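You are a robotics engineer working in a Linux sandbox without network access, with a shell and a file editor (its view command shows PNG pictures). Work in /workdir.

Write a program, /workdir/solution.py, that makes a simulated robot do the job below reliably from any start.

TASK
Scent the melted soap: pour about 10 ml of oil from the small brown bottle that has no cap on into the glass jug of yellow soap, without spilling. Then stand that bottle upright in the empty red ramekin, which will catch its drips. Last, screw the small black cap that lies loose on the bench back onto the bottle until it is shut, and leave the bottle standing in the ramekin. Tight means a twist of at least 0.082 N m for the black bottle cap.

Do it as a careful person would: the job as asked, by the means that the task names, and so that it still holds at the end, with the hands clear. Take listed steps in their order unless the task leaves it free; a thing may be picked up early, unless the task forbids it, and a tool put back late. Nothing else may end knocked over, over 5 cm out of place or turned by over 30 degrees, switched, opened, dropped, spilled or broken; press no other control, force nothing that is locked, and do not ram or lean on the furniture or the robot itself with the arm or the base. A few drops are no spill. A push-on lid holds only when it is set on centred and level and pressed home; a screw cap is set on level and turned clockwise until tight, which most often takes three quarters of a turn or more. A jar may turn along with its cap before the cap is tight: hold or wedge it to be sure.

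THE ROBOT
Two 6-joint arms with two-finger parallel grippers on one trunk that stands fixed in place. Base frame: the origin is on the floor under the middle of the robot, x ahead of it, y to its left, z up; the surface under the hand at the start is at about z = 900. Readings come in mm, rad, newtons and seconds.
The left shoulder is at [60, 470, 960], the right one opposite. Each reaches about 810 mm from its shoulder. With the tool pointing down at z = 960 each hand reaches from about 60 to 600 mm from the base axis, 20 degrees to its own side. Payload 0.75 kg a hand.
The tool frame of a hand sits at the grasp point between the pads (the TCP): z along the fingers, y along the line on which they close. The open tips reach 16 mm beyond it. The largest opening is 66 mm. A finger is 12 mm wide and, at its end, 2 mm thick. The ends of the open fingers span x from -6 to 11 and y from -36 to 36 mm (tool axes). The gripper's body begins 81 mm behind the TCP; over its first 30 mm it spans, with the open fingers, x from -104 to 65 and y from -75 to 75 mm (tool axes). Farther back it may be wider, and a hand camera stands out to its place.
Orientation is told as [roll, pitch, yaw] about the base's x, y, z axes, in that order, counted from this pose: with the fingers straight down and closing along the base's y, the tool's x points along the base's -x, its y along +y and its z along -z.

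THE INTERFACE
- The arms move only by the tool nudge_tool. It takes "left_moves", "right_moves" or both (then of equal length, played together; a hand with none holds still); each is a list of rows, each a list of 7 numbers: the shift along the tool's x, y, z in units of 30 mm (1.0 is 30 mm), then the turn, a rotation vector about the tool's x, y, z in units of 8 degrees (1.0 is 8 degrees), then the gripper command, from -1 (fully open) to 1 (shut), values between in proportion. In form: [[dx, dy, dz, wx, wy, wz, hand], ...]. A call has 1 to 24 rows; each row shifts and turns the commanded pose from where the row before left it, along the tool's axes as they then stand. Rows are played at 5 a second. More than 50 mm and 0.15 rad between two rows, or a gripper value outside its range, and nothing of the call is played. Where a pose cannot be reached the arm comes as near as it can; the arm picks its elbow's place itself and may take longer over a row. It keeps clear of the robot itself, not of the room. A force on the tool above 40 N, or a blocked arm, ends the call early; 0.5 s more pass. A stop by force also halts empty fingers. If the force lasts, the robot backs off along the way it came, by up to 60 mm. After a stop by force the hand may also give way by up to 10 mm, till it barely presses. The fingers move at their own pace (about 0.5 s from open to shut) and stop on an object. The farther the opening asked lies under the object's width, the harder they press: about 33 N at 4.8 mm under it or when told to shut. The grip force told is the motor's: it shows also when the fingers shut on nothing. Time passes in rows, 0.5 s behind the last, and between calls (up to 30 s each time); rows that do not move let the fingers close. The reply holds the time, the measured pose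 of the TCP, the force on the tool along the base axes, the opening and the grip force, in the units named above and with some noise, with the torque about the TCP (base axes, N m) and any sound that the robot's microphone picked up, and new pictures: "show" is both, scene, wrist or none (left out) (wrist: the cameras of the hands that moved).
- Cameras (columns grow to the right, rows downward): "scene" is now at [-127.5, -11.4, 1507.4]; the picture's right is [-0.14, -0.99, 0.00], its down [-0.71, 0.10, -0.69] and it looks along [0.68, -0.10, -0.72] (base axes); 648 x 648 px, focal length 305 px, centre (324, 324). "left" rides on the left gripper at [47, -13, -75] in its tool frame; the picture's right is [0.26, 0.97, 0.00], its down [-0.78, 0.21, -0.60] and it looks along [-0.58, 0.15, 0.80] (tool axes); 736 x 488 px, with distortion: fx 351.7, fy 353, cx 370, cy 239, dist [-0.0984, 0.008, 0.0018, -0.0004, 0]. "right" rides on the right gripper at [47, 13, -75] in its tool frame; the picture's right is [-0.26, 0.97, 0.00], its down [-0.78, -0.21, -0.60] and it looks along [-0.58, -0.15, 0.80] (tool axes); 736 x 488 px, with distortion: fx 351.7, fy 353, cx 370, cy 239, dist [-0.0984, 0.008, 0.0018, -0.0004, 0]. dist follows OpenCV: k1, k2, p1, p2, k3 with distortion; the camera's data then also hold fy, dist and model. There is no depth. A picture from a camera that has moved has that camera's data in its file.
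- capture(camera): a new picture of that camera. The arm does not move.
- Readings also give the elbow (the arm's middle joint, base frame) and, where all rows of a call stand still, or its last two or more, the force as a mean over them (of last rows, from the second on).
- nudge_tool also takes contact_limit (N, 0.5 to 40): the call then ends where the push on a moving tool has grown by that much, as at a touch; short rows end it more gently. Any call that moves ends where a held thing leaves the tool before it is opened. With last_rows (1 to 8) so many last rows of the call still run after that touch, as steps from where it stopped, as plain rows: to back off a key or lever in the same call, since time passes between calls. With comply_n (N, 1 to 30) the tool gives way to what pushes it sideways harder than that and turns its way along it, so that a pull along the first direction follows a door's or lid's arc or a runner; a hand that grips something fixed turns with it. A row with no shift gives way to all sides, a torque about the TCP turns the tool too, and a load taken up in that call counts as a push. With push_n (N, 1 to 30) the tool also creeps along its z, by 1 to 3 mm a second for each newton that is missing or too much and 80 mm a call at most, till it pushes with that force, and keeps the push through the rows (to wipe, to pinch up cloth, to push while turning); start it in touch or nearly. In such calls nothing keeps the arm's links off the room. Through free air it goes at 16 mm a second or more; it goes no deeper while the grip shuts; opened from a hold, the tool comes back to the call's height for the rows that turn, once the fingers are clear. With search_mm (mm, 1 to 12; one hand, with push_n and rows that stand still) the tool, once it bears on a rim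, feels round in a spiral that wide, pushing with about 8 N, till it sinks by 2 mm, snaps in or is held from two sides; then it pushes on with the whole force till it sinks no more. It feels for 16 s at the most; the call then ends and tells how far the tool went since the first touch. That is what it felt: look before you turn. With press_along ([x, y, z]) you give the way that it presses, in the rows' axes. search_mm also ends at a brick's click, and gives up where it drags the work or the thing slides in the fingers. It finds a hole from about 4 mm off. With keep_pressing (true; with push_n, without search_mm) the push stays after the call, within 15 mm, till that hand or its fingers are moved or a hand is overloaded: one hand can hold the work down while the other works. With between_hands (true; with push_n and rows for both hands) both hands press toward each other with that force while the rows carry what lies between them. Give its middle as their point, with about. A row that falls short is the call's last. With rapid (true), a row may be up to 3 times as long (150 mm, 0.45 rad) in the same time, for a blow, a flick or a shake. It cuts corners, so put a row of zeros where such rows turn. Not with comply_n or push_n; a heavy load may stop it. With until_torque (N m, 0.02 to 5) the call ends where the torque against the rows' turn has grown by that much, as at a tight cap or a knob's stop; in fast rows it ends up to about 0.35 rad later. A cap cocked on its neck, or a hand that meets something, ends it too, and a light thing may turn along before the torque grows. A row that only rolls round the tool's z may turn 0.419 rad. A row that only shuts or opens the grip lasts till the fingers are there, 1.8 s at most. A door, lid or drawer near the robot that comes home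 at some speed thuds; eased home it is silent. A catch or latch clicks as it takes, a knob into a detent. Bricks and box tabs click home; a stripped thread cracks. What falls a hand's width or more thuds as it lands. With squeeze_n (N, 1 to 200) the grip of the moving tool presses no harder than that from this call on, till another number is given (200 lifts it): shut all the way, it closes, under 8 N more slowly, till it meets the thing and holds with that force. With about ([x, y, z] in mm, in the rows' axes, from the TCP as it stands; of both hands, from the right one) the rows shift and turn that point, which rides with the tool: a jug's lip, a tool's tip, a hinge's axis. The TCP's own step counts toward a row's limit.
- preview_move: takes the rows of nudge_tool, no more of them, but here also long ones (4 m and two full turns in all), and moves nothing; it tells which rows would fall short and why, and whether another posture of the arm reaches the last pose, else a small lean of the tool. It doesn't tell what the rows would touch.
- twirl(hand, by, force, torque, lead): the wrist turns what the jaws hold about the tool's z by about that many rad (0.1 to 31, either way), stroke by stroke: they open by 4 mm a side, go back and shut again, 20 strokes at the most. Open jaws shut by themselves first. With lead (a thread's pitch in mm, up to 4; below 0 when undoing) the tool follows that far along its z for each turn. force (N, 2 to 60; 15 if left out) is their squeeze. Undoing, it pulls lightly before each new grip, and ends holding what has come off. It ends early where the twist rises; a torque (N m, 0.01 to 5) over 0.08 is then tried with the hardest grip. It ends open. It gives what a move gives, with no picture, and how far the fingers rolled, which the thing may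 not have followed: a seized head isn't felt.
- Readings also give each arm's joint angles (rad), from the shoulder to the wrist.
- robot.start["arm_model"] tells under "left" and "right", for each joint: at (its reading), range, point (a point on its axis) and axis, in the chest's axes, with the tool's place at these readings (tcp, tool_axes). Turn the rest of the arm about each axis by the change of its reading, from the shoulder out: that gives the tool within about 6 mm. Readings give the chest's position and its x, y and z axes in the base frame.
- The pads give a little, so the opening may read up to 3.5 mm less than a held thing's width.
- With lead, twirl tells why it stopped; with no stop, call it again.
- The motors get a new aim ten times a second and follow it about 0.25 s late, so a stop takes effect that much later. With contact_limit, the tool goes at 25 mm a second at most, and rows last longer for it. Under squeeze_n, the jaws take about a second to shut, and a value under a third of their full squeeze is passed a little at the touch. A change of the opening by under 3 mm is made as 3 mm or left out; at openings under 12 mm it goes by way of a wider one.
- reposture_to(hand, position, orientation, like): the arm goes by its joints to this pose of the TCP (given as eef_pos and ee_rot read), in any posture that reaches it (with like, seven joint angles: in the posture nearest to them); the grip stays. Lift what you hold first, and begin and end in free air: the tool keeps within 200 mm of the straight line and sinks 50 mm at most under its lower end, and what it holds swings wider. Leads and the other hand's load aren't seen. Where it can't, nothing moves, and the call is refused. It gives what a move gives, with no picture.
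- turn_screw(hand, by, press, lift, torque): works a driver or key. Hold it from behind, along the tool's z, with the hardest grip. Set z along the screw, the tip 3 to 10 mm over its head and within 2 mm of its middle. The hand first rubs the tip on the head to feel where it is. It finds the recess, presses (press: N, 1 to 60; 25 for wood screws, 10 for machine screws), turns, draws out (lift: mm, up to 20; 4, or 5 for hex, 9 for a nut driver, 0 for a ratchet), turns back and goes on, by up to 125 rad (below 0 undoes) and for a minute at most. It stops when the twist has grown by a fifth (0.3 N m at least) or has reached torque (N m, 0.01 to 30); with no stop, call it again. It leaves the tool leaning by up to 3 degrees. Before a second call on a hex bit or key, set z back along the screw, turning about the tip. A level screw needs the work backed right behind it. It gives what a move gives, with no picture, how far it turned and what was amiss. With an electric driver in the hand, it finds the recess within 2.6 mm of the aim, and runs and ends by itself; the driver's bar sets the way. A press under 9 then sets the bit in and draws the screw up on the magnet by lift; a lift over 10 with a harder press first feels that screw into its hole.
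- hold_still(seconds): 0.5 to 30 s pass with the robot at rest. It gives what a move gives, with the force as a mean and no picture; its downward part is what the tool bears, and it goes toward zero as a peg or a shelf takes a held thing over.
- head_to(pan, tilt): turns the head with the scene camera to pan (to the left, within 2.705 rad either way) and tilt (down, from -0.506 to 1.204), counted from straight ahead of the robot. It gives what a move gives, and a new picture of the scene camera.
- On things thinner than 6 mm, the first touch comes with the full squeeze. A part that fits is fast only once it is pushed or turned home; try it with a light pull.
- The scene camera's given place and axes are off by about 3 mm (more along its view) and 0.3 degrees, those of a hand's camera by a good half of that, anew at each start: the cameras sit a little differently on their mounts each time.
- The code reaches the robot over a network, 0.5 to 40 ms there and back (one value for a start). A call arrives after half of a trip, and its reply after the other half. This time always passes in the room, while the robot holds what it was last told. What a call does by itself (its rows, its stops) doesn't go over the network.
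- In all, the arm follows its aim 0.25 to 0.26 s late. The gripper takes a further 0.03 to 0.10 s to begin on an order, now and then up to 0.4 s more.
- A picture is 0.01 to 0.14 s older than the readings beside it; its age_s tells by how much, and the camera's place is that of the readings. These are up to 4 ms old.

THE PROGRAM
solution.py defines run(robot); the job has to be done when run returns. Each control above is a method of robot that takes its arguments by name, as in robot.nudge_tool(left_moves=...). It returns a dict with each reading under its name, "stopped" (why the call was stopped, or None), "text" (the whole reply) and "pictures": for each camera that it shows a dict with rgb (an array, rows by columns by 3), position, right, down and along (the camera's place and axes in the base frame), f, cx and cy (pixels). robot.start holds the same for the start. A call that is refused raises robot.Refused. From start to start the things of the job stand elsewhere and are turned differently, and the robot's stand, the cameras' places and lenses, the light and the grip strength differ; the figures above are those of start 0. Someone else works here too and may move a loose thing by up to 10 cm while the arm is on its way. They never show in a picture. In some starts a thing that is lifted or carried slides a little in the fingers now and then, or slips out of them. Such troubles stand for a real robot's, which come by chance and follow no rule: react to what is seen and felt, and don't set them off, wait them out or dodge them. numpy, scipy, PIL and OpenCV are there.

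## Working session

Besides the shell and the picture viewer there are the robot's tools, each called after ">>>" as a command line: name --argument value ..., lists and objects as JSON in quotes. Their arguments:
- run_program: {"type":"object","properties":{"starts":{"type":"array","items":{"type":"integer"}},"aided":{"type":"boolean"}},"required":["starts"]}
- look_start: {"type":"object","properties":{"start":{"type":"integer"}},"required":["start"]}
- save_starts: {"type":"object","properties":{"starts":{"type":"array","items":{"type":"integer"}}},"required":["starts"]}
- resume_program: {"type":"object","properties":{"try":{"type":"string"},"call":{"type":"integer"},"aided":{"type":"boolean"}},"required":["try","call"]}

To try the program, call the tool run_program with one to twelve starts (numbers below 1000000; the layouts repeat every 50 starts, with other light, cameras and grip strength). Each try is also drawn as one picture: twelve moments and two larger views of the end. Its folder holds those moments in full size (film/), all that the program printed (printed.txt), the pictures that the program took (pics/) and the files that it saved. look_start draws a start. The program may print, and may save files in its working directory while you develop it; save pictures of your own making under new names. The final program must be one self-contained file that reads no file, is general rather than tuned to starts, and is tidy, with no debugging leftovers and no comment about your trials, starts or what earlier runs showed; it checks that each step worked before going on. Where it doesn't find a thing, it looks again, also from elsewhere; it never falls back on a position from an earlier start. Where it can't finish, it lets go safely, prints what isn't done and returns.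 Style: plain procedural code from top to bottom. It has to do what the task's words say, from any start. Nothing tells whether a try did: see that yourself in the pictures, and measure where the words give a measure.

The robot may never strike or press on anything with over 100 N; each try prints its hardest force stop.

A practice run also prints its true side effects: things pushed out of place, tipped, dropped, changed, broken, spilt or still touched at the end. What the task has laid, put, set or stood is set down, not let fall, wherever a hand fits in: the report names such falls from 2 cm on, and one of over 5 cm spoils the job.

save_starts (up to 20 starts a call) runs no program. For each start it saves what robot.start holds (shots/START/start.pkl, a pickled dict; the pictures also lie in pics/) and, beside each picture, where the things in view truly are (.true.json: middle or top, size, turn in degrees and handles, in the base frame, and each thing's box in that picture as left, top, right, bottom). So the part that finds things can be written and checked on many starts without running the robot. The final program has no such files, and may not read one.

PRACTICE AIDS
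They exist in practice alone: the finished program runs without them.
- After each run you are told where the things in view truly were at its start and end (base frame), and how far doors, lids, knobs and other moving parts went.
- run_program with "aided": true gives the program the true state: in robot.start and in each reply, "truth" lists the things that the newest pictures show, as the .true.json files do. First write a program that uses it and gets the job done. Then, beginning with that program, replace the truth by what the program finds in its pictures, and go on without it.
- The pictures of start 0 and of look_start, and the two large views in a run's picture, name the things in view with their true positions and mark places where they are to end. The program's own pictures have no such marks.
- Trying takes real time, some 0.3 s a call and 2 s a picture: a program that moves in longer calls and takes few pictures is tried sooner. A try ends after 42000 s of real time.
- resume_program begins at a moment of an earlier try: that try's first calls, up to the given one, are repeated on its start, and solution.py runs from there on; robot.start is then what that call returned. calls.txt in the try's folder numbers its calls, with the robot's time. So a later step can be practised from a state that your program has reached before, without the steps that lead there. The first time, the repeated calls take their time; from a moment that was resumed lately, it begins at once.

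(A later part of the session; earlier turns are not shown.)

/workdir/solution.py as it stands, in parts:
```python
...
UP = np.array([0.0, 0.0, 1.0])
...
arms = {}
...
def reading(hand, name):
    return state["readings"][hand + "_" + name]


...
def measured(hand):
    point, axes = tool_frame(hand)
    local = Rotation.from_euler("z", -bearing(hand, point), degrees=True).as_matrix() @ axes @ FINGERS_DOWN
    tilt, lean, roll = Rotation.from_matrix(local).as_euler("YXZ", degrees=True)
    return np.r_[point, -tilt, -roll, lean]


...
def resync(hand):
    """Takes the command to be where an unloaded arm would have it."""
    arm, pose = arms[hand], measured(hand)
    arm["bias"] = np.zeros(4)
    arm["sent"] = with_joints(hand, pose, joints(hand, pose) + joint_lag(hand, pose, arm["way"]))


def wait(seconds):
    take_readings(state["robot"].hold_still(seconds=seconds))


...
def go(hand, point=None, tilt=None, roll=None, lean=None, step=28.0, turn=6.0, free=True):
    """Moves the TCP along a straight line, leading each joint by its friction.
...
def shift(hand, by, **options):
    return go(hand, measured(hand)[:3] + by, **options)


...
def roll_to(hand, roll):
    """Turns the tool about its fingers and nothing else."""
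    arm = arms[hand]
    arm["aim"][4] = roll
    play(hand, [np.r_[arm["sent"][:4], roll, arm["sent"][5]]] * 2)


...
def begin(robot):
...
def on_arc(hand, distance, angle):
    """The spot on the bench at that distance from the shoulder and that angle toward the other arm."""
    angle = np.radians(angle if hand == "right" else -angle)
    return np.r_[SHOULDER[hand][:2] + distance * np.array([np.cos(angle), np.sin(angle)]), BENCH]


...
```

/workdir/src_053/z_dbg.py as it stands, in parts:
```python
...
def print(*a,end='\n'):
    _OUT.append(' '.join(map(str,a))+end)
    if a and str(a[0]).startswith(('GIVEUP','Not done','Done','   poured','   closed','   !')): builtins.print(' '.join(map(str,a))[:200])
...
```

View /workdir/runs/054_start168/film.png

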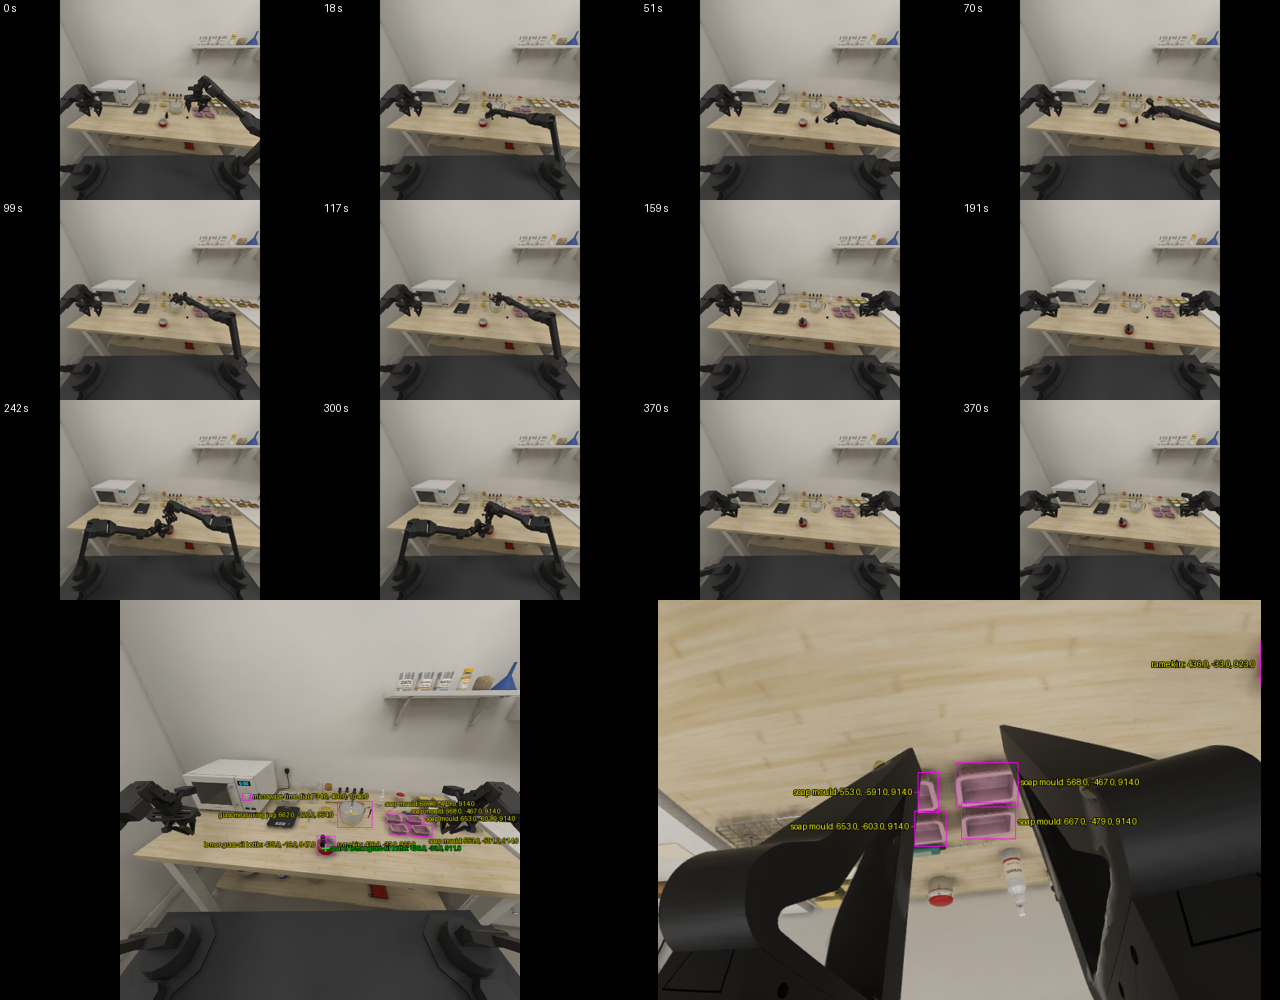

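View /workdir/runs/054_start169/film.png

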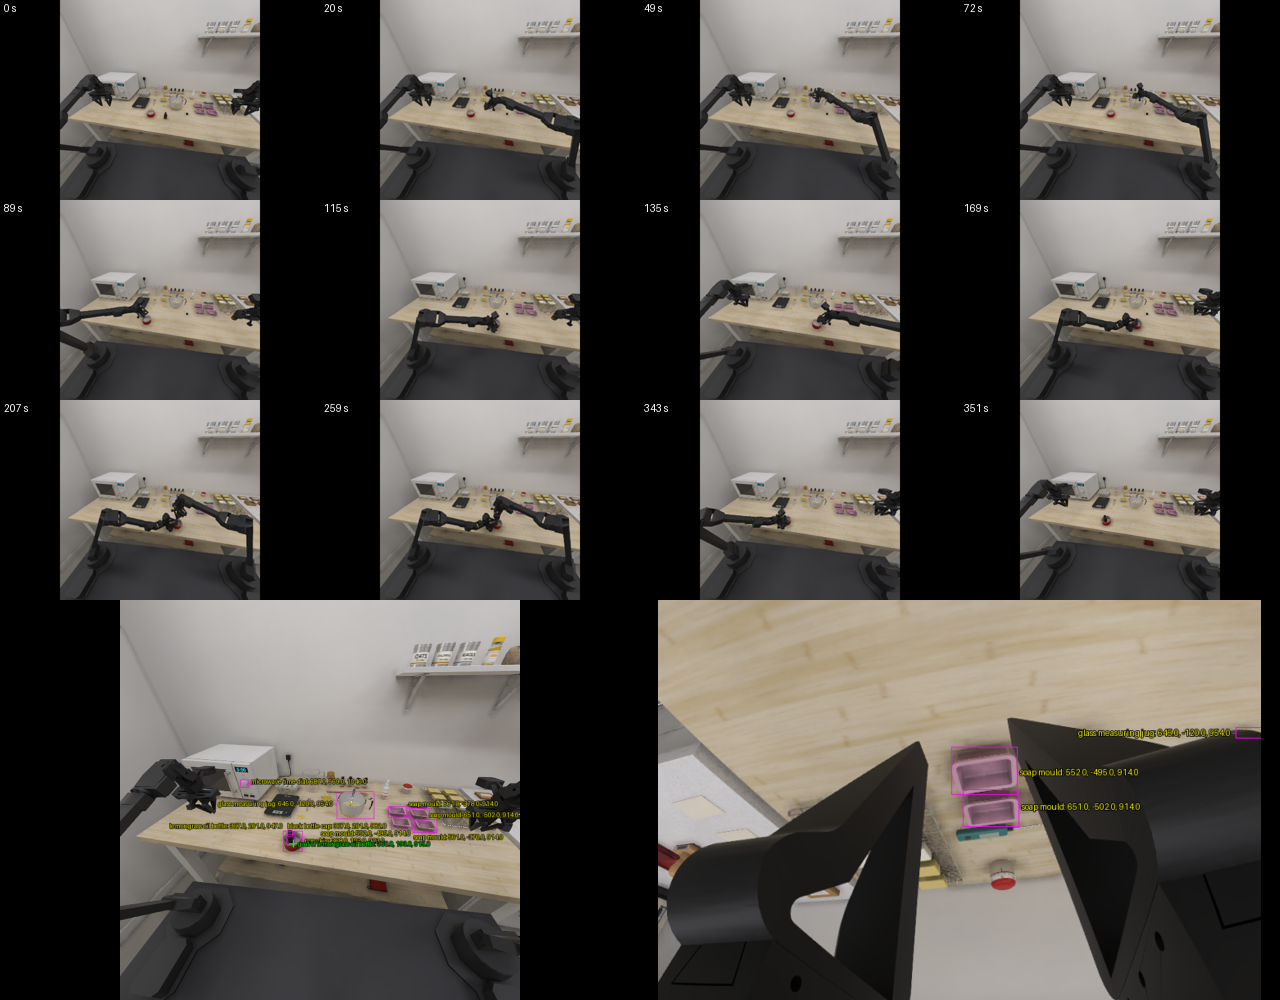

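```bash
cd /workdir && ls runs/054_start168 runs/054_start168/pics | head -30; head -60 runs/054_start168/calls.txt | cut -c1-200
```

```text
runs/054_start168:
calls.txt
film
film.png
pics
printed.txt
solution.py

runs/054_start168/pics:
000_left.json
000_left.png
000_right.json
000_right.png
000_scene.json
000_scene.png
002_scene.json
002_scene.png
007_right.json
007_right.png
008_scene.json
008_scene.png
010_right.json
010_right.png
012_right.json
012_right.png
014_right.json
014_right.png
018_right.json
018_right.png
021_right.json
1 3.8 s nudge_tool
2 3.8 s capture
3 6.0 s nudge_tool
4 9.7 s nudge_tool
5 11.0 s nudge_tool
6 11.1 s capture
7 11.9 s capture
8 13.7 s nudge_tool
9 13.7 s capture
10 15.4 s nudge_tool
11 15.4 s capture
12 16.5 s nudge_tool
13 16.6 s capture
14 17.9 s nudge_tool
15 19.2 s nudge_tool
16 19.2 s capture
17 20.8 s nudge_tool
18 22.3 s nudge_tool
19 22.3 s capture
20 24.2 s nudge_tool
21 26.0 s nudge_tool
22 26.9 s nudge_tool
23 27.8 s nudge_tool
24 28.7 s nudge_tool
25 29.6 s nudge_tool
26 30.6 s nudge_tool
27 31.5 s nudge_tool
28 32.4 s nudge_tool
29 33.3 s nudge_tool
30 34.2 s nudge_tool
31 35.2 s nudge_tool
32 36.1 s nudge_tool
33 37.0 s nudge_tool
34 38.3 s nudge_tool
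35 40.0 s nudge_tool
36 41.8 s nudge_tool
37 44.9 s nudge_tool
38 45.9 s hold_still
39 45.9 s capture
40 47.7 s nudge_tool
41 51.0 s nudge_tool
42 52.4 s nudge_tool
43 52.4 s capture
44 53.2 s capture
45 54.9 s nudge_tool
46 54.9 s capture
47 56.4 s nudge_tool
48 56.4 s capture
49 57.6 s nudge_tool
50 57.6 s capture
51 59.1 s nudge_tool
52 60.4 s nudge_tool
53 60.5 s capture
54 61.5 s nudge_tool
55 62.4 s nudge_tool
56 63.3 s nudge_tool
57 64.2 s nudge_tool
58 66.2 s nudge_tool
59 67.9 s nudge_tool
60 69.6 s nudge_tool
```

```bash
cd /workdir && cat > ends.py <<'E'
import sys,glob,json,cv2,numpy as np,re
run=sys.argv[1]; tiles=[]
for d in sorted(glob.glob(f'runs/{run}_*')):
    s=d.split('start')[1]
    ev=sorted((int(f.split('/')[-1].split('_')[0]),f.split('_')[-1][:-4],f) for f in glob.glob(d+'/pics/*.png'))
    seq=''.join(e[1][0] for e in ev[3:]); print(s,re.sub(r'(.)\1{3,}',lambda m:f"{m[1]}{len(m[0])} ",seq))
    # picture after the longest stretch with no picture = cap check
    gaps=[(ev[i+1][0]-ev[i][0],i+1) for i in range(len(ev)-1)]; f=ev[max(gaps)[1]][2]
    im=cv2.imread(f)[20:300,200:480]; im=(255*(im/255.)**.6).astype(np.uint8); cv2.putText(im,s,(5,20),0,.7,(0,0,255),2); tiles.append(im)
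while len(tiles)%4: tiles.append(tiles[0]*0)
cv2.imwrite('ends.png',np.vstack([np.hstack(tiles[i:i+4]) for i in range(0,len(tiles),4)]))
E
python ends.py 054
```

```text
162 slsl6 sl64 slllsrsr4 slsllsl5 srsr7 l4 slslls
163 rsr6 sr76 srrrsrsr4 slsllsl5 srsr7 lllslslls
164 rsr6 sr76 srrrsrsr4 slsllslsllsl5 srsr7 l4 slslls
165 srsr6 sr64 sslsllsrrrsl5 srsr7 lllslslls
166 rsr6 sr76 srrrslsllsl5 srsr7 lllslslls
167 rsr6 sr64 sslsllsrrrsrsr4 sl5 srsr7 lllslslls
168 srsr5 srsr4 srsr6 sr58 srrrslsllsl5 srsr7 lllslslls
169 rsr6 sr82 sslslslsllsrrrsl5 srsr7 l4 slslls
170 srsr6 sr88 sslsllsrrrsrsr4 sl5 srsr7 lllslslls
171 srsr6 sr64 sslsllsrrrsrsr4 sl5 srsr7 l7 slslls
172 srsr6 sr76 sslsllsrrrsrsr4 sl5 srsr7 lllslslls
173 rsr6 sr70 sslsllsrrrsrsr4 sl5 srsr7 lllslslls
```

View /workdir/ends.png

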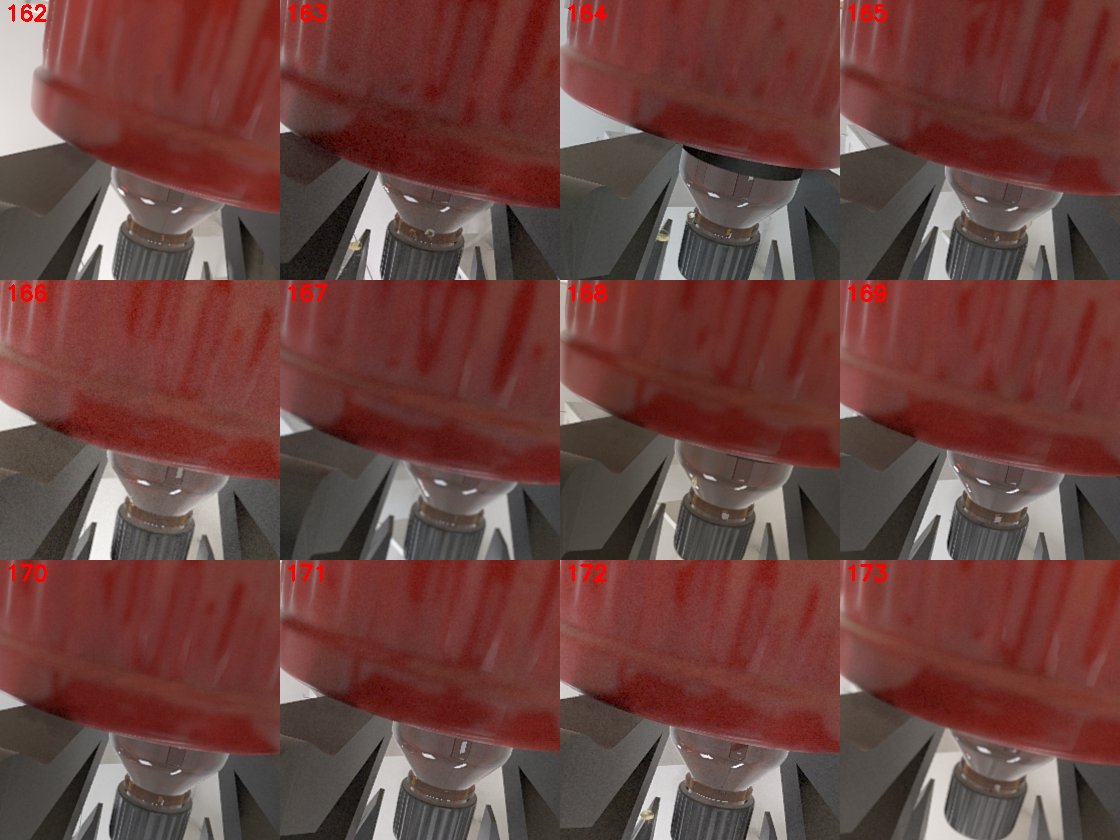

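```bash
cd /workdir && python - <<'E'
import glob,cv2,numpy as np
def ev(d): return sorted((int(f.split('/')[-1].split('_')[0]),f.split('_')[-1][:-4],f) for f in glob.glob(d+'/pics/*.png'))[3:]
def tile(e,s):
    im=cv2.imread(e[2])
    if e[1]=='scene': im=im[290:480,180:466]
    im=cv2.resize(im,(368,244)); im=(255*(im/255.)**.7).astype(np.uint8); cv2.putText(im,f'{s} #{e[0]}',(5,20),0,.6,(0,0,255),2); return im
a=ev('runs/054_start168'); b=ev('runs/054_start164')
print([(i,e[0],e[1][0]) for i,e in enumerate(a[:26])])
t=[tile(a[i],168) for i in (5,6,7,8,13,14,22,23)]
seq=''.join(e[1][0] for e in b); k=seq.index('slsllslsll')
t+=[tile(b[k+i],164) for i in (0,4,5,10)]
cv2.imwrite('re.png',np.vstack([np.hstack(t[i:i+4]) for i in range(0,12,4)]))
E
```

```text
[(0, 2, 's'), (1, 7, 'r'), (2, 8, 's'), (3, 10, 'r'), (4, 12, 'r'), (5, 14, 'r'), (6, 18, 'r'), (7, 21, 'r'), (8, 45, 's'), (9, 50, 'r'), (10, 51, 's'), (11, 53, 'r'), (12, 55, 'r'), (13, 57, 'r'), (14, 61, 'r'), (15, 73, 's'), (16, 78, 'r'), (17, 79, 's'), (18, 81, 'r'), (19, 83, 'r'), (20, 87, 'r'), (21, 90, 'r'), (22, 94, 'r'), (23, 97, 'r'), (24, 100, 's'), (25, 101, 'r')]
```

View /workdir/re.png

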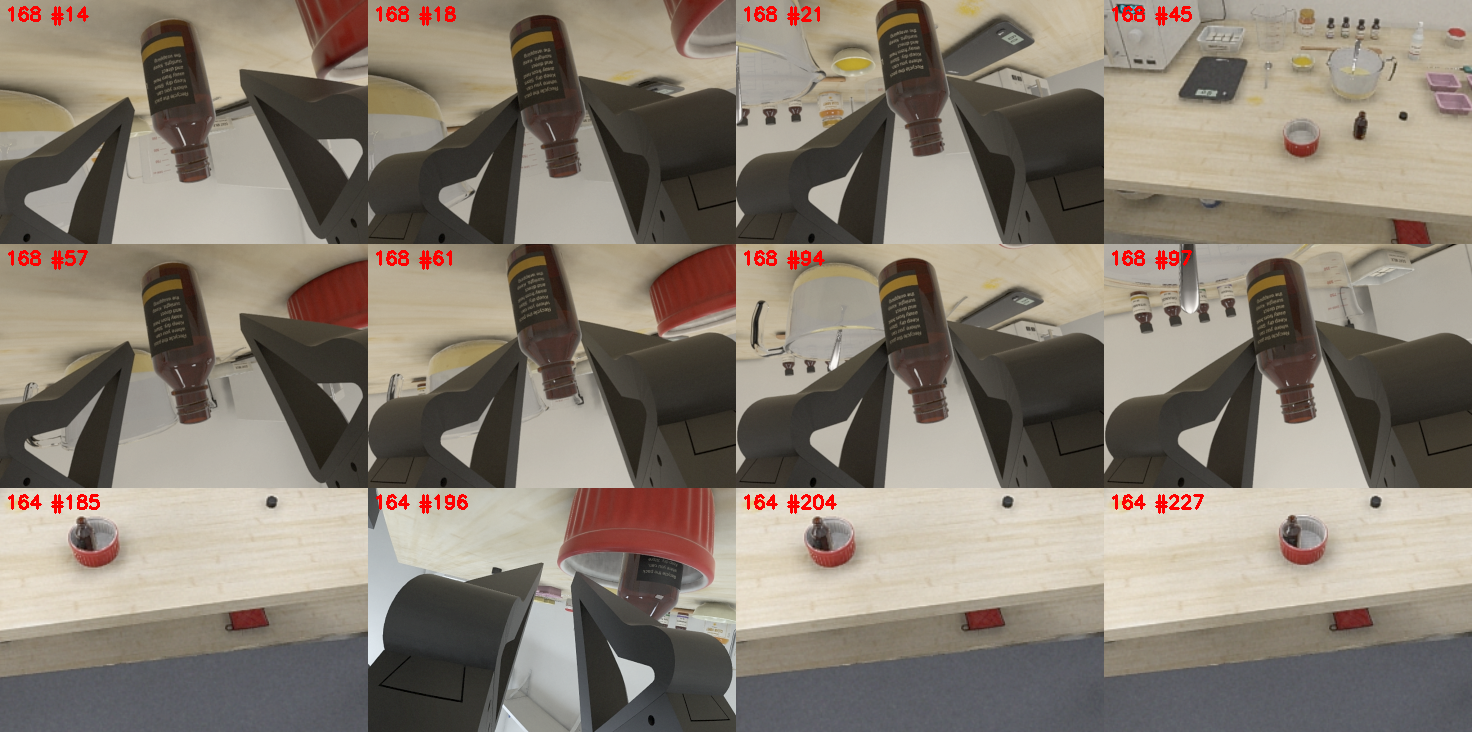

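```bash
cd /workdir && cmp solution.py final_054.py && cat final_054.py - > probe_empty.py <<'E'


def run(robot):
    begin(robot)
    hand = next(h for h in arms if abs(reading(h, "finger_gap") - 31) < 3)
    arms[hand]["grip"] = 1.0
    resync(hand)
    roll_to(hand, 0)
    shift(hand, 30 * UP)
    go(hand, on_arc(hand, 420, 15 if hand == "right" else 3) + 190 * UP, 70, 0, 0)
    go(hand, None, 90)
    roll_to(hand, 50 if hand == "right" else -50)
    shift(hand, -60 * UP)
    go(hand, roll=160 if hand == "right" else -160)
    wait(30); wait(15)
    print("emptied", measured(hand).round(), reading(hand, "finger_gap"))
E
cp probe_empty.py solution.py
python - <<'E'
import glob
for d in sorted(glob.glob('/workdir/runs/054_*')):
    c=[l.split() for l in open(d+'/calls.txt') if l[0].isdigit()]
    t=[float(x[1]) for x in c]; n=[x[3] for x in c]
    first=next(i for i in range(len(c)) if n[i:i+6]==['capture']*6)
    w=next(i for i in range(1,len(c)) if n[i]=='hold_still' and t[i]-t[i-1]>7.5)
    print(d.split('/')[-1],'before',c[first-2][0],n[first-2],'after',c[w+2][0],n[w+2])
E
```

```text
054_start162 before 25 capture after 104 hold_still
054_start163 before 23 capture after 116 hold_still
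054_start164 before 23 capture after 116 hold_still
054_start165 before 26 capture after 105 hold_still
054_start166 before 23 capture after 116 hold_still
054_start167 before 23 capture after 102 hold_still
054_start168 before 87 capture after 159 hold_still
054_start169 before 24 capture after 124 hold_still
054_start170 before 27 capture after 134 hold_still
054_start171 before 25 capture after 104 hold_still
054_start172 before 25 capture after 118 hold_still
054_start173 before 25 capture after 111 hold_still
```

>>> resume_program --try "054_start164" --call 23

```text
start 164: the program ran to its end; ended at 89 s after 9 calls; force stops 0; side effects: lemongrass oil tipped; spilled 22 ml or g; lemongrass oil is still touched; something was spilt; picture: runs/055_start164/film.png
truly, at the start (base frame, mm): lemongrass oil bottle middle [464.0, -57.0, 939.0], turned 104.0 degrees; glass measuring jug middle [627.0, -37.0, 954.0], turned 108.0 degrees; ramekin middle [379.0, 101.0, 923.0], turned -82.0 degrees; kitchen scale tare button middle [518.0, 359.0, 919.0], slid to -0.0 (shut 0.0, open 2.0); microwave time dial middle [598.0, 653.0, 1046.0], turned to 0.0 degrees (shut 0.0, open 330.0); soap mould middle [574.0, -420.0, 914.0], turned -88.0 degrees; kitchen scale middle [602.0, 417.0, 909.0], turned -88.0 degrees; microwave start button middle [607.0, 631.0, 946.0], slid to -0.0 (shut 0.0, open 2.0); soap mould middle [570.0, -295.0, 914.0], turned -88.0 degrees; microwave stop button middle [606.0, 675.0, 946.0], slid to -0.0 (shut 0.0, open 2.0)
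truly, at the end (base frame, mm): lemongrass oil bottle middle [470.0, -335.0, 1024.0], turned -56.0 degrees; glass measuring jug middle [627.0, -37.0, 954.0], turned 108.0 degrees; ramekin middle [379.0, 101.0, 923.0], turned -82.0 degrees; soap mould middle [570.0, -295.0, 914.0], turned -88.0 degrees; soap mould middle [574.0, -420.0, 914.0], turned -88.0 degrees; black bottle cap middle [510.0, -152.0, 908.0], turned -88.0 degrees; soap mould middle [670.0, -292.0, 914.0], turned -88.0 degrees; soap mould middle [674.0, -417.0, 914.0], turned -88.0 degrees; probe thermometer middle [768.0, -381.0, 908.0], turned -88.0 degrees; kitchen scale tare button middle [518.0, 359.0, 919.0], slid to -0.0 (shut 0.0, open 2.0); microwave time dial middle [598.0, 653.0, 1046.0], turned to 0.0 degrees (shut 0.0, open 330.0); stirring spoon middle [657.0, -17.0, 965.0], turned 170.0 degrees; spray button middle [828.0, -237.0, 1035.0], slid to -0.0 (shut 0.0, open 6.0); alcohol spray bottle middle [828.0, -237.0, 961.0], turned -88.0 degrees; kitchen scale middle [602.0, 417.0, 909.0], turned -88.0 degrees; microwave start button middle [607.0, 631.0, 946.0], slid to -0.0 (shut 0.0, open 2.0)
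truly, parts that move: kitchen scale tare button slides from 0 (shut) to 2 (open) mm: -0 at the start, -0 to -0 on the way, -0 at the end; microwave time dial turns from 0 (shut) to 330 (open) degrees: 0 at the start, 0 to 0 on the way, 0 at the end; microwave start button slides from 0 (shut) to 2 (open) mm: -0 at the start, -0 to -0 on the way, -0 at the end; microwave stop button slides from 0 (shut) to 2 (open) mm: -0 at the start, -0 to -0 on the way, -0 at the end; spray button slides from 0 (shut) to 6 (open) mm: -0 at the start, -0 to -0 on the way, -0 at the end
emptied [ 465. -364. 1028.   89.  160.    0.] 30.4
```

>>> resume_program --try "054_start164" --call 116

```text
start 164: the program ran to its end; ended at 126 s after 9 calls; force stops 0; side effects: lemongrass oil tipped; spilled 11 ml or g; lemongrass oil is still touched; something was spilt; picture: runs/056_start164/film.png
truly, at the start (base frame, mm): lemongrass oil bottle middle [464.0, -57.0, 939.0], turned 104.0 degrees; glass measuring jug middle [627.0, -37.0, 954.0], turned 108.0 degrees; ramekin middle [379.0, 101.0, 923.0], turned -82.0 degrees; kitchen scale tare button middle [518.0, 359.0, 919.0], slid to -0.0 (shut 0.0, open 2.0); microwave time dial middle [598.0, 653.0, 1046.0], turned to 0.0 degrees (shut 0.0, open 330.0); soap mould middle [574.0, -420.0, 914.0], turned -88.0 degrees; kitchen scale middle [602.0, 417.0, 909.0], turned -88.0 degrees; microwave start button middle [607.0, 631.0, 946.0], slid to -0.0 (shut 0.0, open 2.0); soap mould middle [570.0, -295.0, 914.0], turned -88.0 degrees; microwave stop button middle [606.0, 675.0, 946.0], slid to -0.0 (shut 0.0, open 2.0)
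truly, at the end (base frame, mm): lemongrass oil bottle middle [470.0, -337.0, 1022.0], turned -57.0 degrees; glass measuring jug middle [627.0, -37.0, 954.0], turned 108.0 degrees; ramekin middle [379.0, 101.0, 923.0], turned -82.0 degrees; soap mould middle [570.0, -295.0, 914.0], turned -88.0 degrees; soap mould middle [574.0, -420.0, 914.0], turned -88.0 degrees; black bottle cap middle [510.0, -152.0, 908.0], turned -88.0 degrees; soap mould middle [670.0, -292.0, 914.0], turned -88.0 degrees; soap mould middle [674.0, -417.0, 914.0], turned -88.0 degrees; probe thermometer middle [768.0, -381.0, 908.0], turned -88.0 degrees; kitchen scale tare button middle [518.0, 359.0, 919.0], slid to -0.0 (shut 0.0, open 2.0); microwave time dial middle [598.0, 653.0, 1046.0], turned to 0.0 degrees (shut 0.0, open 330.0); stirring spoon middle [657.0, -17.0, 965.0], turned 170.0 degrees; spray button middle [828.0, -237.0, 1035.0], slid to -0.0 (shut 0.0, open 6.0); alcohol spray bottle middle [828.0, -237.0, 961.0], turned -88.0 degrees; kitchen scale middle [602.0, 417.0, 909.0], turned -88.0 degrees; microwave start button middle [607.0, 631.0, 946.0], slid to -0.0 (shut 0.0, open 2.0)
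truly, parts that move: kitchen scale tare button slides from 0 (shut) to 2 (open) mm: -0 at the start, -0 to -0 on the way, -0 at the end; microwave time dial turns from 0 (shut) to 330 (open) degrees: 0 at the start, 0 to 0 on the way, 0 at the end; microwave start button slides from 0 (shut) to 2 (open) mm: -0 at the start, -0 to -0 on the way, -0 at the end; microwave stop button slides from 0 (shut) to 2 (open) mm: -0 at the start, -0 to -0 on the way, -0 at the end; spray button slides from 0 (shut) to 6 (open) mm: -0 at the start, -0 to -0 on the way, -0 at the end
emptied [ 466. -365. 1029.   90.  160.    0.] 30.4
```

```bash
cd /workdir && cmp solution.py probe_empty.py && echo "probe in place"; cmp final_054.py runs/054_start164/solution.py && echo "final saved"; ls runs | tail -4
```

```text
probe in place
final saved
054_start172
054_start173
055_start164
056_start164
```

>>> resume_program --try "054_start165" --call 26

```text
start 165: the program ran to its end; ended at 94 s after 9 calls; force stops 0; side effects: lemongrass oil tipped; spilled 22 ml or g; lemongrass oil is still touched; something was spilt; picture: runs/057_start165/film.png
truly, at the start (base frame, mm): lemongrass oil bottle middle [408.0, -118.0, 939.0], turned 175.0 degrees; glass measuring jug middle [675.0, -169.0, 954.0], turned 101.0 degrees; ramekin middle [479.0, 137.0, 923.0], turned 52.0 degrees; black bottle cap middle [544.0, -268.0, 908.0], turned -96.0 degrees
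truly, at the end (base frame, mm): lemongrass oil bottle middle [469.0, -349.0, 1025.0], turned -112.0 degrees; glass measuring jug middle [675.0, -169.0, 954.0], turned 101.0 degrees; ramekin middle [479.0, 137.0, 923.0], turned 52.0 degrees; black bottle cap middle [544.0, -268.0, 908.0], turned -96.0 degrees; soap mould middle [584.0, -418.0, 914.0], turned -96.0 degrees; soap mould middle [572.0, -542.0, 914.0], turned -96.0 degrees; soap mould middle [684.0, -428.0, 914.0], turned -96.0 degrees; soap mould middle [671.0, -552.0, 914.0], turned -96.0 degrees; stirring spoon middle [708.0, -154.0, 965.0], turned 162.0 degrees; spray button middle [848.0, -394.0, 1035.0], slid to -0.0 (shut 0.0, open 6.0); alcohol spray bottle middle [848.0, -394.0, 961.0], turned -96.0 degrees; probe thermometer middle [769.0, -530.0, 908.0], turned -96.0 degrees
truly, parts that move: spray button slides from 0 (shut) to 6 (open) mm: -0 at the start, -0 to -0 on the way, -0 at the end
emptied [ 466. -360. 1027.   90.  160.   -0.] 32.0
```

>>> resume_program --try "054_start165" --call 105

```text
start 165: the program ran to its end; ended at 129 s after 9 calls; force stops 0; side effects: lemongrass oil tipped; spilled 13 ml or g; lemongrass oil is still touched; something was spilt; picture: runs/058_start165/film.png
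truly, at the start (base frame, mm): lemongrass oil bottle middle [408.0, -118.0, 939.0], turned 175.0 degrees; glass measuring jug middle [675.0, -169.0, 954.0], turned 101.0 degrees; ramekin middle [479.0, 137.0, 923.0], turned 52.0 degrees; black bottle cap middle [544.0, -268.0, 908.0], turned -96.0 degrees
truly, at the end (base frame, mm): lemongrass oil bottle middle [466.0, -352.0, 1024.0], turned -112.0 degrees; glass measuring jug middle [675.0, -169.0, 954.0], turned 101.0 degrees; ramekin middle [479.0, 137.0, 923.0], turned 52.0 degrees; black bottle cap middle [544.0, -268.0, 908.0], turned -96.0 degrees; soap mould middle [584.0, -418.0, 914.0], turned -96.0 degrees; soap mould middle [572.0, -542.0, 914.0], turned -96.0 degrees; soap mould middle [684.0, -428.0, 914.0], turned -96.0 degrees; soap mould middle [671.0, -552.0, 914.0], turned -96.0 degrees; stirring spoon middle [708.0, -154.0, 965.0], turned 162.0 degrees; spray button middle [848.0, -394.0, 1035.0], slid to -0.0 (shut 0.0, open 6.0); alcohol spray bottle middle [848.0, -394.0, 961.0], turned -96.0 degrees; probe thermometer middle [769.0, -530.0, 908.0], turned -96.0 degrees
truly, parts that move: spray button slides from 0 (shut) to 6 (open) mm: -0 at the start, -0 to -0 on the way, -0 at the end
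emptied [ 462. -362. 1027.   90.  160.    0.] 32.0
```

>>> resume_program --try "054_start166" --call 23

```text
start 166: the program ran to its end; ended at 91 s after 9 calls; force stops 0; side effects: lemongrass oil tipped; spilled 22 ml or g; lemongrass oil is still touched; something was spilt; picture: runs/059_start166/film.png
truly, at the start (base frame, mm): lemongrass oil bottle middle [363.0, -44.0, 939.0], turned -156.0 degrees; glass measuring jug middle [649.0, -133.0, 954.0], turned 105.0 degrees; ramekin middle [362.0, 115.0, 923.0], turned 85.0 degrees; soap mould middle [576.0, -513.0, 914.0], turned -91.0 degrees; microwave time dial middle [653.0, 557.0, 1046.0], turned to 0.0 degrees (shut 0.0, open 330.0); soap mould middle [579.0, -388.0, 914.0], turned -91.0 degrees; black bottle cap middle [526.0, -242.0, 908.0], turned -91.0 degrees; microwave start button middle [662.0, 535.0, 946.0], slid to -0.0 (shut 0.0, open 2.0); microwave stop button middle [663.0, 579.0, 946.0], slid to -0.0 (shut 0.0, open 2.0)
truly, at the end (base frame, mm): lemongrass oil bottle middle [473.0, -349.0, 1027.0], turned -136.0 degrees; glass measuring jug middle [649.0, -133.0, 954.0], turned 105.0 degrees; ramekin middle [362.0, 115.0, 923.0], turned 85.0 degrees; soap mould middle [579.0, -388.0, 914.0], turned -91.0 degrees; black bottle cap middle [526.0, -242.0, 908.0], turned -91.0 degrees; soap mould middle [576.0, -513.0, 914.0], turned -91.0 degrees; soap mould middle [679.0, -390.0, 914.0], turned -91.0 degrees; soap mould middle [676.0, -515.0, 914.0], turned -91.0 degrees; stirring spoon middle [680.0, -115.0, 965.0], turned 167.0 degrees; spray button middle [840.0, -343.0, 1035.0], slid to -0.0 (shut 0.0, open 6.0); probe thermometer middle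 [772.0, -484.0, 908.0], turned -91.0 degrees; alcohol spray bottle middle [840.0, -343.0, 961.0], turned -91.0 degrees; microwave time dial middle [653.0, 557.0, 1046.0], turned to 0.0 degrees (shut 0.0, open 330.0); microwave start button middle [662.0, 535.0, 946.0], slid to -0.0 (shut 0.0, open 2.0); microwave stop button middle [663.0, 579.0, 946.0], slid to -0.0 (shut 0.0, open 2.0)
truly, parts that move: microwave time dial turns from 0 (shut) to 330 (open) degrees: 0 at the start, 0 to 0 on the way, 0 at the end; microwave start button slides from 0 (shut) to 2 (open) mm: -0 at the start, -0 to -0 on the way, -0 at the end; microwave stop button slides from 0 (shut) to 2 (open) mm: -0 at the start, -0 to -0 on the way, -0 at the end; spray button slides from 0 (shut) to 6 (open) mm: -0 at the start, -0 to -0 on the way, -0 at the end
emptied [ 465. -363. 1029.   89.  160.   -0.] 31.0
```

>>> resume_program --try "054_start166" --call 116

```text
start 166: the program ran to its end; ended at 132 s after 9 calls; force stops 0; side effects: lemongrass oil tipped; spilled 10 ml or g; lemongrass oil is still touched; something was spilt; picture: runs/060_start166/film.png
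truly, at the start (base frame, mm): lemongrass oil bottle middle [363.0, -44.0, 939.0], turned -156.0 degrees; glass measuring jug middle [649.0, -133.0, 954.0], turned 105.0 degrees; ramekin middle [362.0, 115.0, 923.0], turned 85.0 degrees; soap mould middle [576.0, -513.0, 914.0], turned -91.0 degrees; microwave time dial middle [653.0, 557.0, 1046.0], turned to 0.0 degrees (shut 0.0, open 330.0); soap mould middle [579.0, -388.0, 914.0], turned -91.0 degrees; black bottle cap middle [526.0, -242.0, 908.0], turned -91.0 degrees; microwave start button middle [662.0, 535.0, 946.0], slid to -0.0 (shut 0.0, open 2.0); microwave stop button middle [663.0, 579.0, 946.0], slid to -0.0 (shut 0.0, open 2.0)
truly, at the end (base frame, mm): lemongrass oil bottle middle [477.0, -345.0, 1036.0], turned -129.0 degrees; glass measuring jug middle [649.0, -133.0, 954.0], turned 105.0 degrees; ramekin middle [362.0, 115.0, 923.0], turned 85.0 degrees; soap mould middle [579.0, -388.0, 914.0], turned -91.0 degrees; black bottle cap middle [526.0, -242.0, 908.0], turned -91.0 degrees; soap mould middle [576.0, -513.0, 914.0], turned -91.0 degrees; soap mould middle [679.0, -390.0, 914.0], turned -91.0 degrees; soap mould middle [676.0, -515.0, 914.0], turned -91.0 degrees; stirring spoon middle [680.0, -115.0, 965.0], turned 167.0 degrees; spray button middle [840.0, -343.0, 1035.0], slid to -0.0 (shut 0.0, open 6.0); probe thermometer middle [772.0, -484.0, 908.0], turned -91.0 degrees; alcohol spray bottle middle [840.0, -343.0, 961.0], turned -91.0 degrees; microwave time dial middle [653.0, 557.0, 1046.0], turned to 0.0 degrees (shut 0.0, open 330.0); microwave start button middle [662.0, 535.0, 946.0], slid to -0.0 (shut 0.0, open 2.0); microwave stop button middle [663.0, 579.0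, 946.0], slid to -0.0 (shut 0.0, open 2.0)
truly, parts that move: microwave time dial turns from 0 (shut) to 330 (open) degrees: 0 at the start, 0 to 0 on the way, 0 at the end; microwave start button slides from 0 (shut) to 2 (open) mm: -0 at the start, -0 to -0 on the way, -0 at the end; microwave stop button slides from 0 (shut) to 2 (open) mm: -0 at the start, -0 to -0 on the way, -0 at the end; spray button slides from 0 (shut) to 6 (open) mm: -0 at the start, -0 to -0 on the way, -0 at the end
emptied [ 468. -361. 1032.   90.  160.    0.] 30.4
```

>>> resume_program --try "054_start167" --call 23

```text
start 167: the program ran to its end; ended at 88 s after 9 calls; force stops 0; side effects: lemongrass oil tipped; spilled 22 ml or g; lemongrass oil is still touched; something was spilt; picture: runs/061_start167/film.png
truly, at the start (base frame, mm): lemongrass oil bottle middle [494.0, -130.0, 939.0], turned 61.0 degrees; glass measuring jug middle [672.0, -104.0, 954.0], turned 100.0 degrees; ramekin middle [463.0, 198.0, 923.0], turned -156.0 degrees; soap mould middle [564.0, -475.0, 914.0], turned -96.0 degrees; soap mould middle [578.0, -351.0, 914.0], turned -96.0 degrees; black bottle cap middle [540.0, -201.0, 908.0], turned -96.0 degrees; soap mould middle [664.0, -486.0, 914.0], turned -96.0 degrees
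truly, at the end (base frame, mm): lemongrass oil bottle middle [472.0, -373.0, 1030.0], turned -28.0 degrees; glass measuring jug middle [672.0, -104.0, 954.0], turned 100.0 degrees; ramekin middle [463.0, 198.0, 923.0], turned -156.0 degrees; soap mould middle [578.0, -351.0, 914.0], turned -96.0 degrees; soap mould middle [564.0, -475.0, 914.0], turned -96.0 degrees; black bottle cap middle [540.0, -201.0, 908.0], turned -96.0 degrees; soap mould middle [678.0, -362.0, 914.0], turned -96.0 degrees; soap mould middle [664.0, -486.0, 914.0], turned -96.0 degrees; probe thermometer middle [762.0, -465.0, 908.0], turned -96.0 degrees; stirring spoon middle [704.0, -89.0, 965.0], turned 162.0 degrees; spray button middle [842.0, -330.0, 1035.0], slid to -0.0 (shut 0.0, open 6.0); alcohol spray bottle middle [842.0, -330.0, 961.0], turned -96.0 degrees; goat milk soap bar middle [749.0, -677.0, 929.0], turned -94.0 degrees
truly, parts that move: spray button slides from 0 (shut) to 6 (open) mm: -0 at the start, -0 to -0 on the way, -0 at the end
emptied [ 465. -360. 1028.   89.  160.    0.] 31.6
```

>>> resume_program --try "054_start167" --call 102

```text
start 167: the program ran to its end; ended at 123 s after 9 calls; force stops 0; side effects: lemongrass oil tipped; spilled 11 ml or g; lemongrass oil is still touched; something was spilt; picture: runs/062_start167/film.png
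truly, at the start (base frame, mm): lemongrass oil bottle middle [494.0, -130.0, 939.0], turned 61.0 degrees; glass measuring jug middle [672.0, -104.0, 954.0], turned 100.0 degrees; ramekin middle [463.0, 198.0, 923.0], turned -156.0 degrees; soap mould middle [564.0, -475.0, 914.0], turned -96.0 degrees; soap mould middle [578.0, -351.0, 914.0], turned -96.0 degrees; black bottle cap middle [540.0, -201.0, 908.0], turned -96.0 degrees; soap mould middle [664.0, -486.0, 914.0], turned -96.0 degrees
truly, at the end (base frame, mm): lemongrass oil bottle middle [474.0, -376.0, 1030.0], turned -28.0 degrees; glass measuring jug middle [672.0, -104.0, 954.0], turned 100.0 degrees; ramekin middle [463.0, 198.0, 923.0], turned -156.0 degrees; soap mould middle [578.0, -351.0, 914.0], turned -96.0 degrees; soap mould middle [564.0, -475.0, 914.0], turned -96.0 degrees; black bottle cap middle [540.0, -201.0, 908.0], turned -96.0 degrees; soap mould middle [678.0, -362.0, 914.0], turned -96.0 degrees; soap mould middle [664.0, -486.0, 914.0], turned -96.0 degrees; probe thermometer middle [762.0, -465.0, 908.0], turned -96.0 degrees; spray button middle [842.0, -330.0, 1035.0], slid to -0.0 (shut 0.0, open 6.0); stirring spoon middle [704.0, -89.0, 965.0], turned 162.0 degrees; alcohol spray bottle middle [842.0, -330.0, 961.0], turned -96.0 degrees; goat milk soap bar middle [749.0, -677.0, 929.0], turned -94.0 degrees
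truly, parts that move: spray button slides from 0 (shut) to 6 (open) mm: -0 at the start, -0 to -0 on the way, -0 at the end
emptied [ 467. -362. 1027.   89.  160.    0.] 31.5
```

>>> resume_program --try "054_start168" --call 87

```text
start 168: the program ran to its end; ended at 162 s after 9 calls; force stops 0; side effects: lemongrass oil tipped; spilled 22 ml or g; lemongrass oil is still touched; something was spilt; picture: runs/063_start168/film.png
truly, at the start (base frame, mm): lemongrass oil bottle middle [534.0, -79.0, 939.0], turned 61.0 degrees; glass measuring jug middle [662.0, -220.0, 954.0], turned 100.0 degrees; ramekin middle [439.0, -33.0, 923.0], turned 21.0 degrees; black bottle cap middle [530.0, -317.0, 908.0], turned -97.0 degrees; microwave time dial middle [734.0, 466.0, 1046.0], turned to 0.0 degrees (shut 0.0, open 330.0)
truly, at the end (base frame, mm): lemongrass oil bottle middle [469.0, -365.0, 1037.0], turned -33.0 degrees; glass measuring jug middle [662.0, -220.0, 954.0], turned 100.0 degrees; ramekin middle [439.0, -33.0, 923.0], turned 21.0 degrees; black bottle cap middle [530.0, -317.0, 908.0], turned -97.0 degrees; soap mould middle [568.0, -467.0, 914.0], turned -97.0 degrees; soap mould middle [667.0, -479.0, 914.0], turned -97.0 degrees; soap mould middle [553.0, -591.0, 914.0], turned -97.0 degrees; stirring spoon middle [695.0, -206.0, 965.0], turned 161.0 degrees; soap mould middle [653.0, -603.0, 914.0], turned -97.0 degrees; spray button middle [832.0, -447.0, 1035.0], slid to -0.0 (shut 0.0, open 6.0); alcohol spray bottle middle [832.0, -447.0, 961.0], turned -97.0 degrees; probe thermometer middle [751.0, -582.0, 908.0], turned -97.0 degrees; microwave time dial middle [734.0, 466.0, 1046.0], turned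 to 0.0 degrees (shut 0.0, open 330.0)
truly, parts that move: microwave time dial turns from 0 (shut) to 330 (open) degrees: 0 at the start, 0 to 0 on the way, 0 at the end; spray button slides from 0 (shut) to 6 (open) mm: -0 at the start, -0 to -0 on the way, -0 at the end
emptied [ 466. -362. 1029.   90.  160.   -0.] 30.8
```

>>> resume_program --try "054_start168" --call 159

```text
start 168: the program ran to its end; ended at 194 s after 9 calls; force stops 0; side effects: lemongrass oil tipped; spilled 12 ml or g; lemongrass oil is still touched; something was spilt; picture: runs/064_start168/film.png
truly, at the start (base frame, mm): lemongrass oil bottle middle [534.0, -79.0, 939.0], turned 61.0 degrees; glass measuring jug middle [662.0, -220.0, 954.0], turned 100.0 degrees; ramekin middle [439.0, -33.0, 923.0], turned 21.0 degrees; black bottle cap middle [530.0, -317.0, 908.0], turned -97.0 degrees; microwave time dial middle [734.0, 466.0, 1046.0], turned to 0.0 degrees (shut 0.0, open 330.0)
truly, at the end (base frame, mm): lemongrass oil bottle middle [467.0, -362.0, 1038.0], turned -35.0 degrees; glass measuring jug middle [662.0, -220.0, 954.0], turned 100.0 degrees; ramekin middle [439.0, -33.0, 923.0], turned 21.0 degrees; black bottle cap middle [530.0, -317.0, 908.0], turned -97.0 degrees; soap mould middle [568.0, -467.0, 914.0], turned -97.0 degrees; soap mould middle [667.0, -479.0, 914.0], turned -97.0 degrees; soap mould middle [553.0, -591.0, 914.0], turned -97.0 degrees; stirring spoon middle [695.0, -206.0, 965.0], turned 161.0 degrees; soap mould middle [653.0, -603.0, 914.0], turned -97.0 degrees; spray button middle [832.0, -447.0, 1035.0], slid to -0.0 (shut 0.0, open 6.0); alcohol spray bottle middle [832.0, -447.0, 961.0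], turned -97.0 degrees; probe thermometer middle [751.0, -582.0, 908.0], turned -97.0 degrees; microwave time dial middle [734.0, 466.0, 1046.0], turned to 0.0 degrees (shut 0.0, open 330.0)
truly, parts that move: microwave time dial turns from 0 (shut) to 330 (open) degrees: 0 at the start, 0 to 0 on the way, 0 at the end; spray button slides from 0 (shut) to 6 (open) mm: -0 at the start, -0 to -0 on the way, -0 at the end
emptied [ 465. -360. 1029.   90.  160.    0.] 30.4
```

>>> resume_program --try "054_start169" --call 24

```text
start 169: the program ran to its end; ended at 91 s after 9 calls; force stops 0; side effects: lemongrass oil tipped; spilled 22 ml or g; lemongrass oil is still touched; something was spilt; picture: runs/065_start169/film.png
truly, at the start (base frame, mm): lemongrass oil bottle middle [439.0, 11.0, 939.0], turned 12.0 degrees; glass measuring jug middle [645.0, -120.0, 954.0], turned 102.0 degrees; ramekin middle [472.0, 171.0, 923.0], turned -89.0 degrees; soap mould middle [552.0, -495.0, 914.0], turned -94.0 degrees; soap mould middle [561.0, -370.0, 914.0], turned -94.0 degrees; black bottle cap middle [516.0, -222.0, 908.0], turned -94.0 degrees; microwave time dial middle [687.0, 569.0, 1046.0], turned to 0.0 degrees (shut 0.0, open 330.0); soap mould middle [651.0, -502.0, 914.0], turned -94.0 degrees; soap mould middle [661.0, -378.0, 914.0], turned -94.0 degrees
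truly, at the end (base frame, mm): lemongrass oil bottle middle [469.0, -339.0, 1044.0], turned 48.0 degrees; glass measuring jug middle [645.0, -120.0, 954.0], turned 102.0 degrees; ramekin middle [472.0, 171.0, 923.0], turned -89.0 degrees; soap mould middle [561.0, -370.0, 914.0], turned -94.0 degrees; black bottle cap middle [516.0, -222.0, 908.0], turned -94.0 degrees; soap mould middle [552.0, -495.0, 914.0], turned -94.0 degrees; soap mould middle [661.0, -378.0, 914.0], turned -94.0 degrees; soap mould middle [651.0, -502.0, 914.0], turned -94.0 degrees; stirring spoon middle [677.0, -104.0, 965.0], turned 164.0 degrees; probe thermometer middle [749.0, -477.0, 908.0], turned -94.0 degrees; spray button middle [824.0, -339.0, 1035.0], slid to -0.0 (shut 0.0, open 6.0); alcohol spray bottle middle [824.0, -339.0, 961.0], turned -94.0 degrees; microwave time dial middle [687.0, 569.0, 1046.0], turned to 0.0 degrees (shut 0.0, open 330.0)
truly, parts that move: microwave time dial turns from 0 (shut) to 330 (open) degrees: 0 at the start, 0 to 0 on the way, 0 at the end; spray button slides from 0 (shut) to 6 (open) mm: -0 at the start, -0 to -0 on the way, -0 at the end
emptied [ 465. -360. 1028.   90.  160.   -0.] 30.2
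```

>>> resume_program --try "054_start169" --call 124

```text
start 169: the program ran to its end; ended at 130 s after 9 calls; force stops 0; side effects: lemongrass oil tipped; spilled 11 ml or g; lemongrass oil is still touched; something was spilt; picture: runs/066_start169/film.png
truly, at the start (base frame, mm): lemongrass oil bottle middle [439.0, 11.0, 939.0], turned 12.0 degrees; glass measuring jug middle [645.0, -120.0, 954.0], turned 102.0 degrees; ramekin middle [472.0, 171.0, 923.0], turned -89.0 degrees; soap mould middle [552.0, -495.0, 914.0], turned -94.0 degrees; soap mould middle [561.0, -370.0, 914.0], turned -94.0 degrees; black bottle cap middle [516.0, -222.0, 908.0], turned -94.0 degrees; microwave time dial middle [687.0, 569.0, 1046.0], turned to 0.0 degrees (shut 0.0, open 330.0); soap mould middle [651.0, -502.0, 914.0], turned -94.0 degrees; soap mould middle [661.0, -378.0, 914.0], turned -94.0 degrees
truly, at the end (base frame, mm): lemongrass oil bottle middle [469.0, -345.0, 1036.0], turned 48.0 degrees; glass measuring jug middle [645.0, -120.0, 954.0], turned 102.0 degrees; ramekin middle [472.0, 171.0, 923.0], turned -89.0 degrees; soap mould middle [561.0, -370.0, 914.0], turned -94.0 degrees; black bottle cap middle [516.0, -222.0, 908.0], turned -94.0 degrees; soap mould middle [552.0, -495.0, 914.0], turned -94.0 degrees; soap mould middle [661.0, -378.0, 914.0], turned -94.0 degrees; soap mould middle [651.0, -502.0, 914.0], turned -94.0 degrees; stirring spoon middle [677.0, -104.0, 965.0], turned 164.0 degrees; probe thermometer middle [749.0, -477.0, 908.0], turned -94.0 degrees; spray button middle [824.0, -339.0, 1035.0], slid to -0.0 (shut 0.0, open 6.0); alcohol spray bottle middle [824.0, -339.0, 961.0],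 turned -94.0 degrees; microwave time dial middle [687.0, 569.0, 1046.0], turned to 0.0 degrees (shut 0.0, open 330.0)
truly, parts that move: microwave time dial turns from 0 (shut) to 330 (open) degrees: 0 at the start, 0 to 0 on the way, 0 at the end; spray button slides from 0 (shut) to 6 (open) mm: -0 at the start, -0 to -0 on the way, -0 at the end
emptied [ 467. -360. 1030.   90.  160.    0.] 30.5
```

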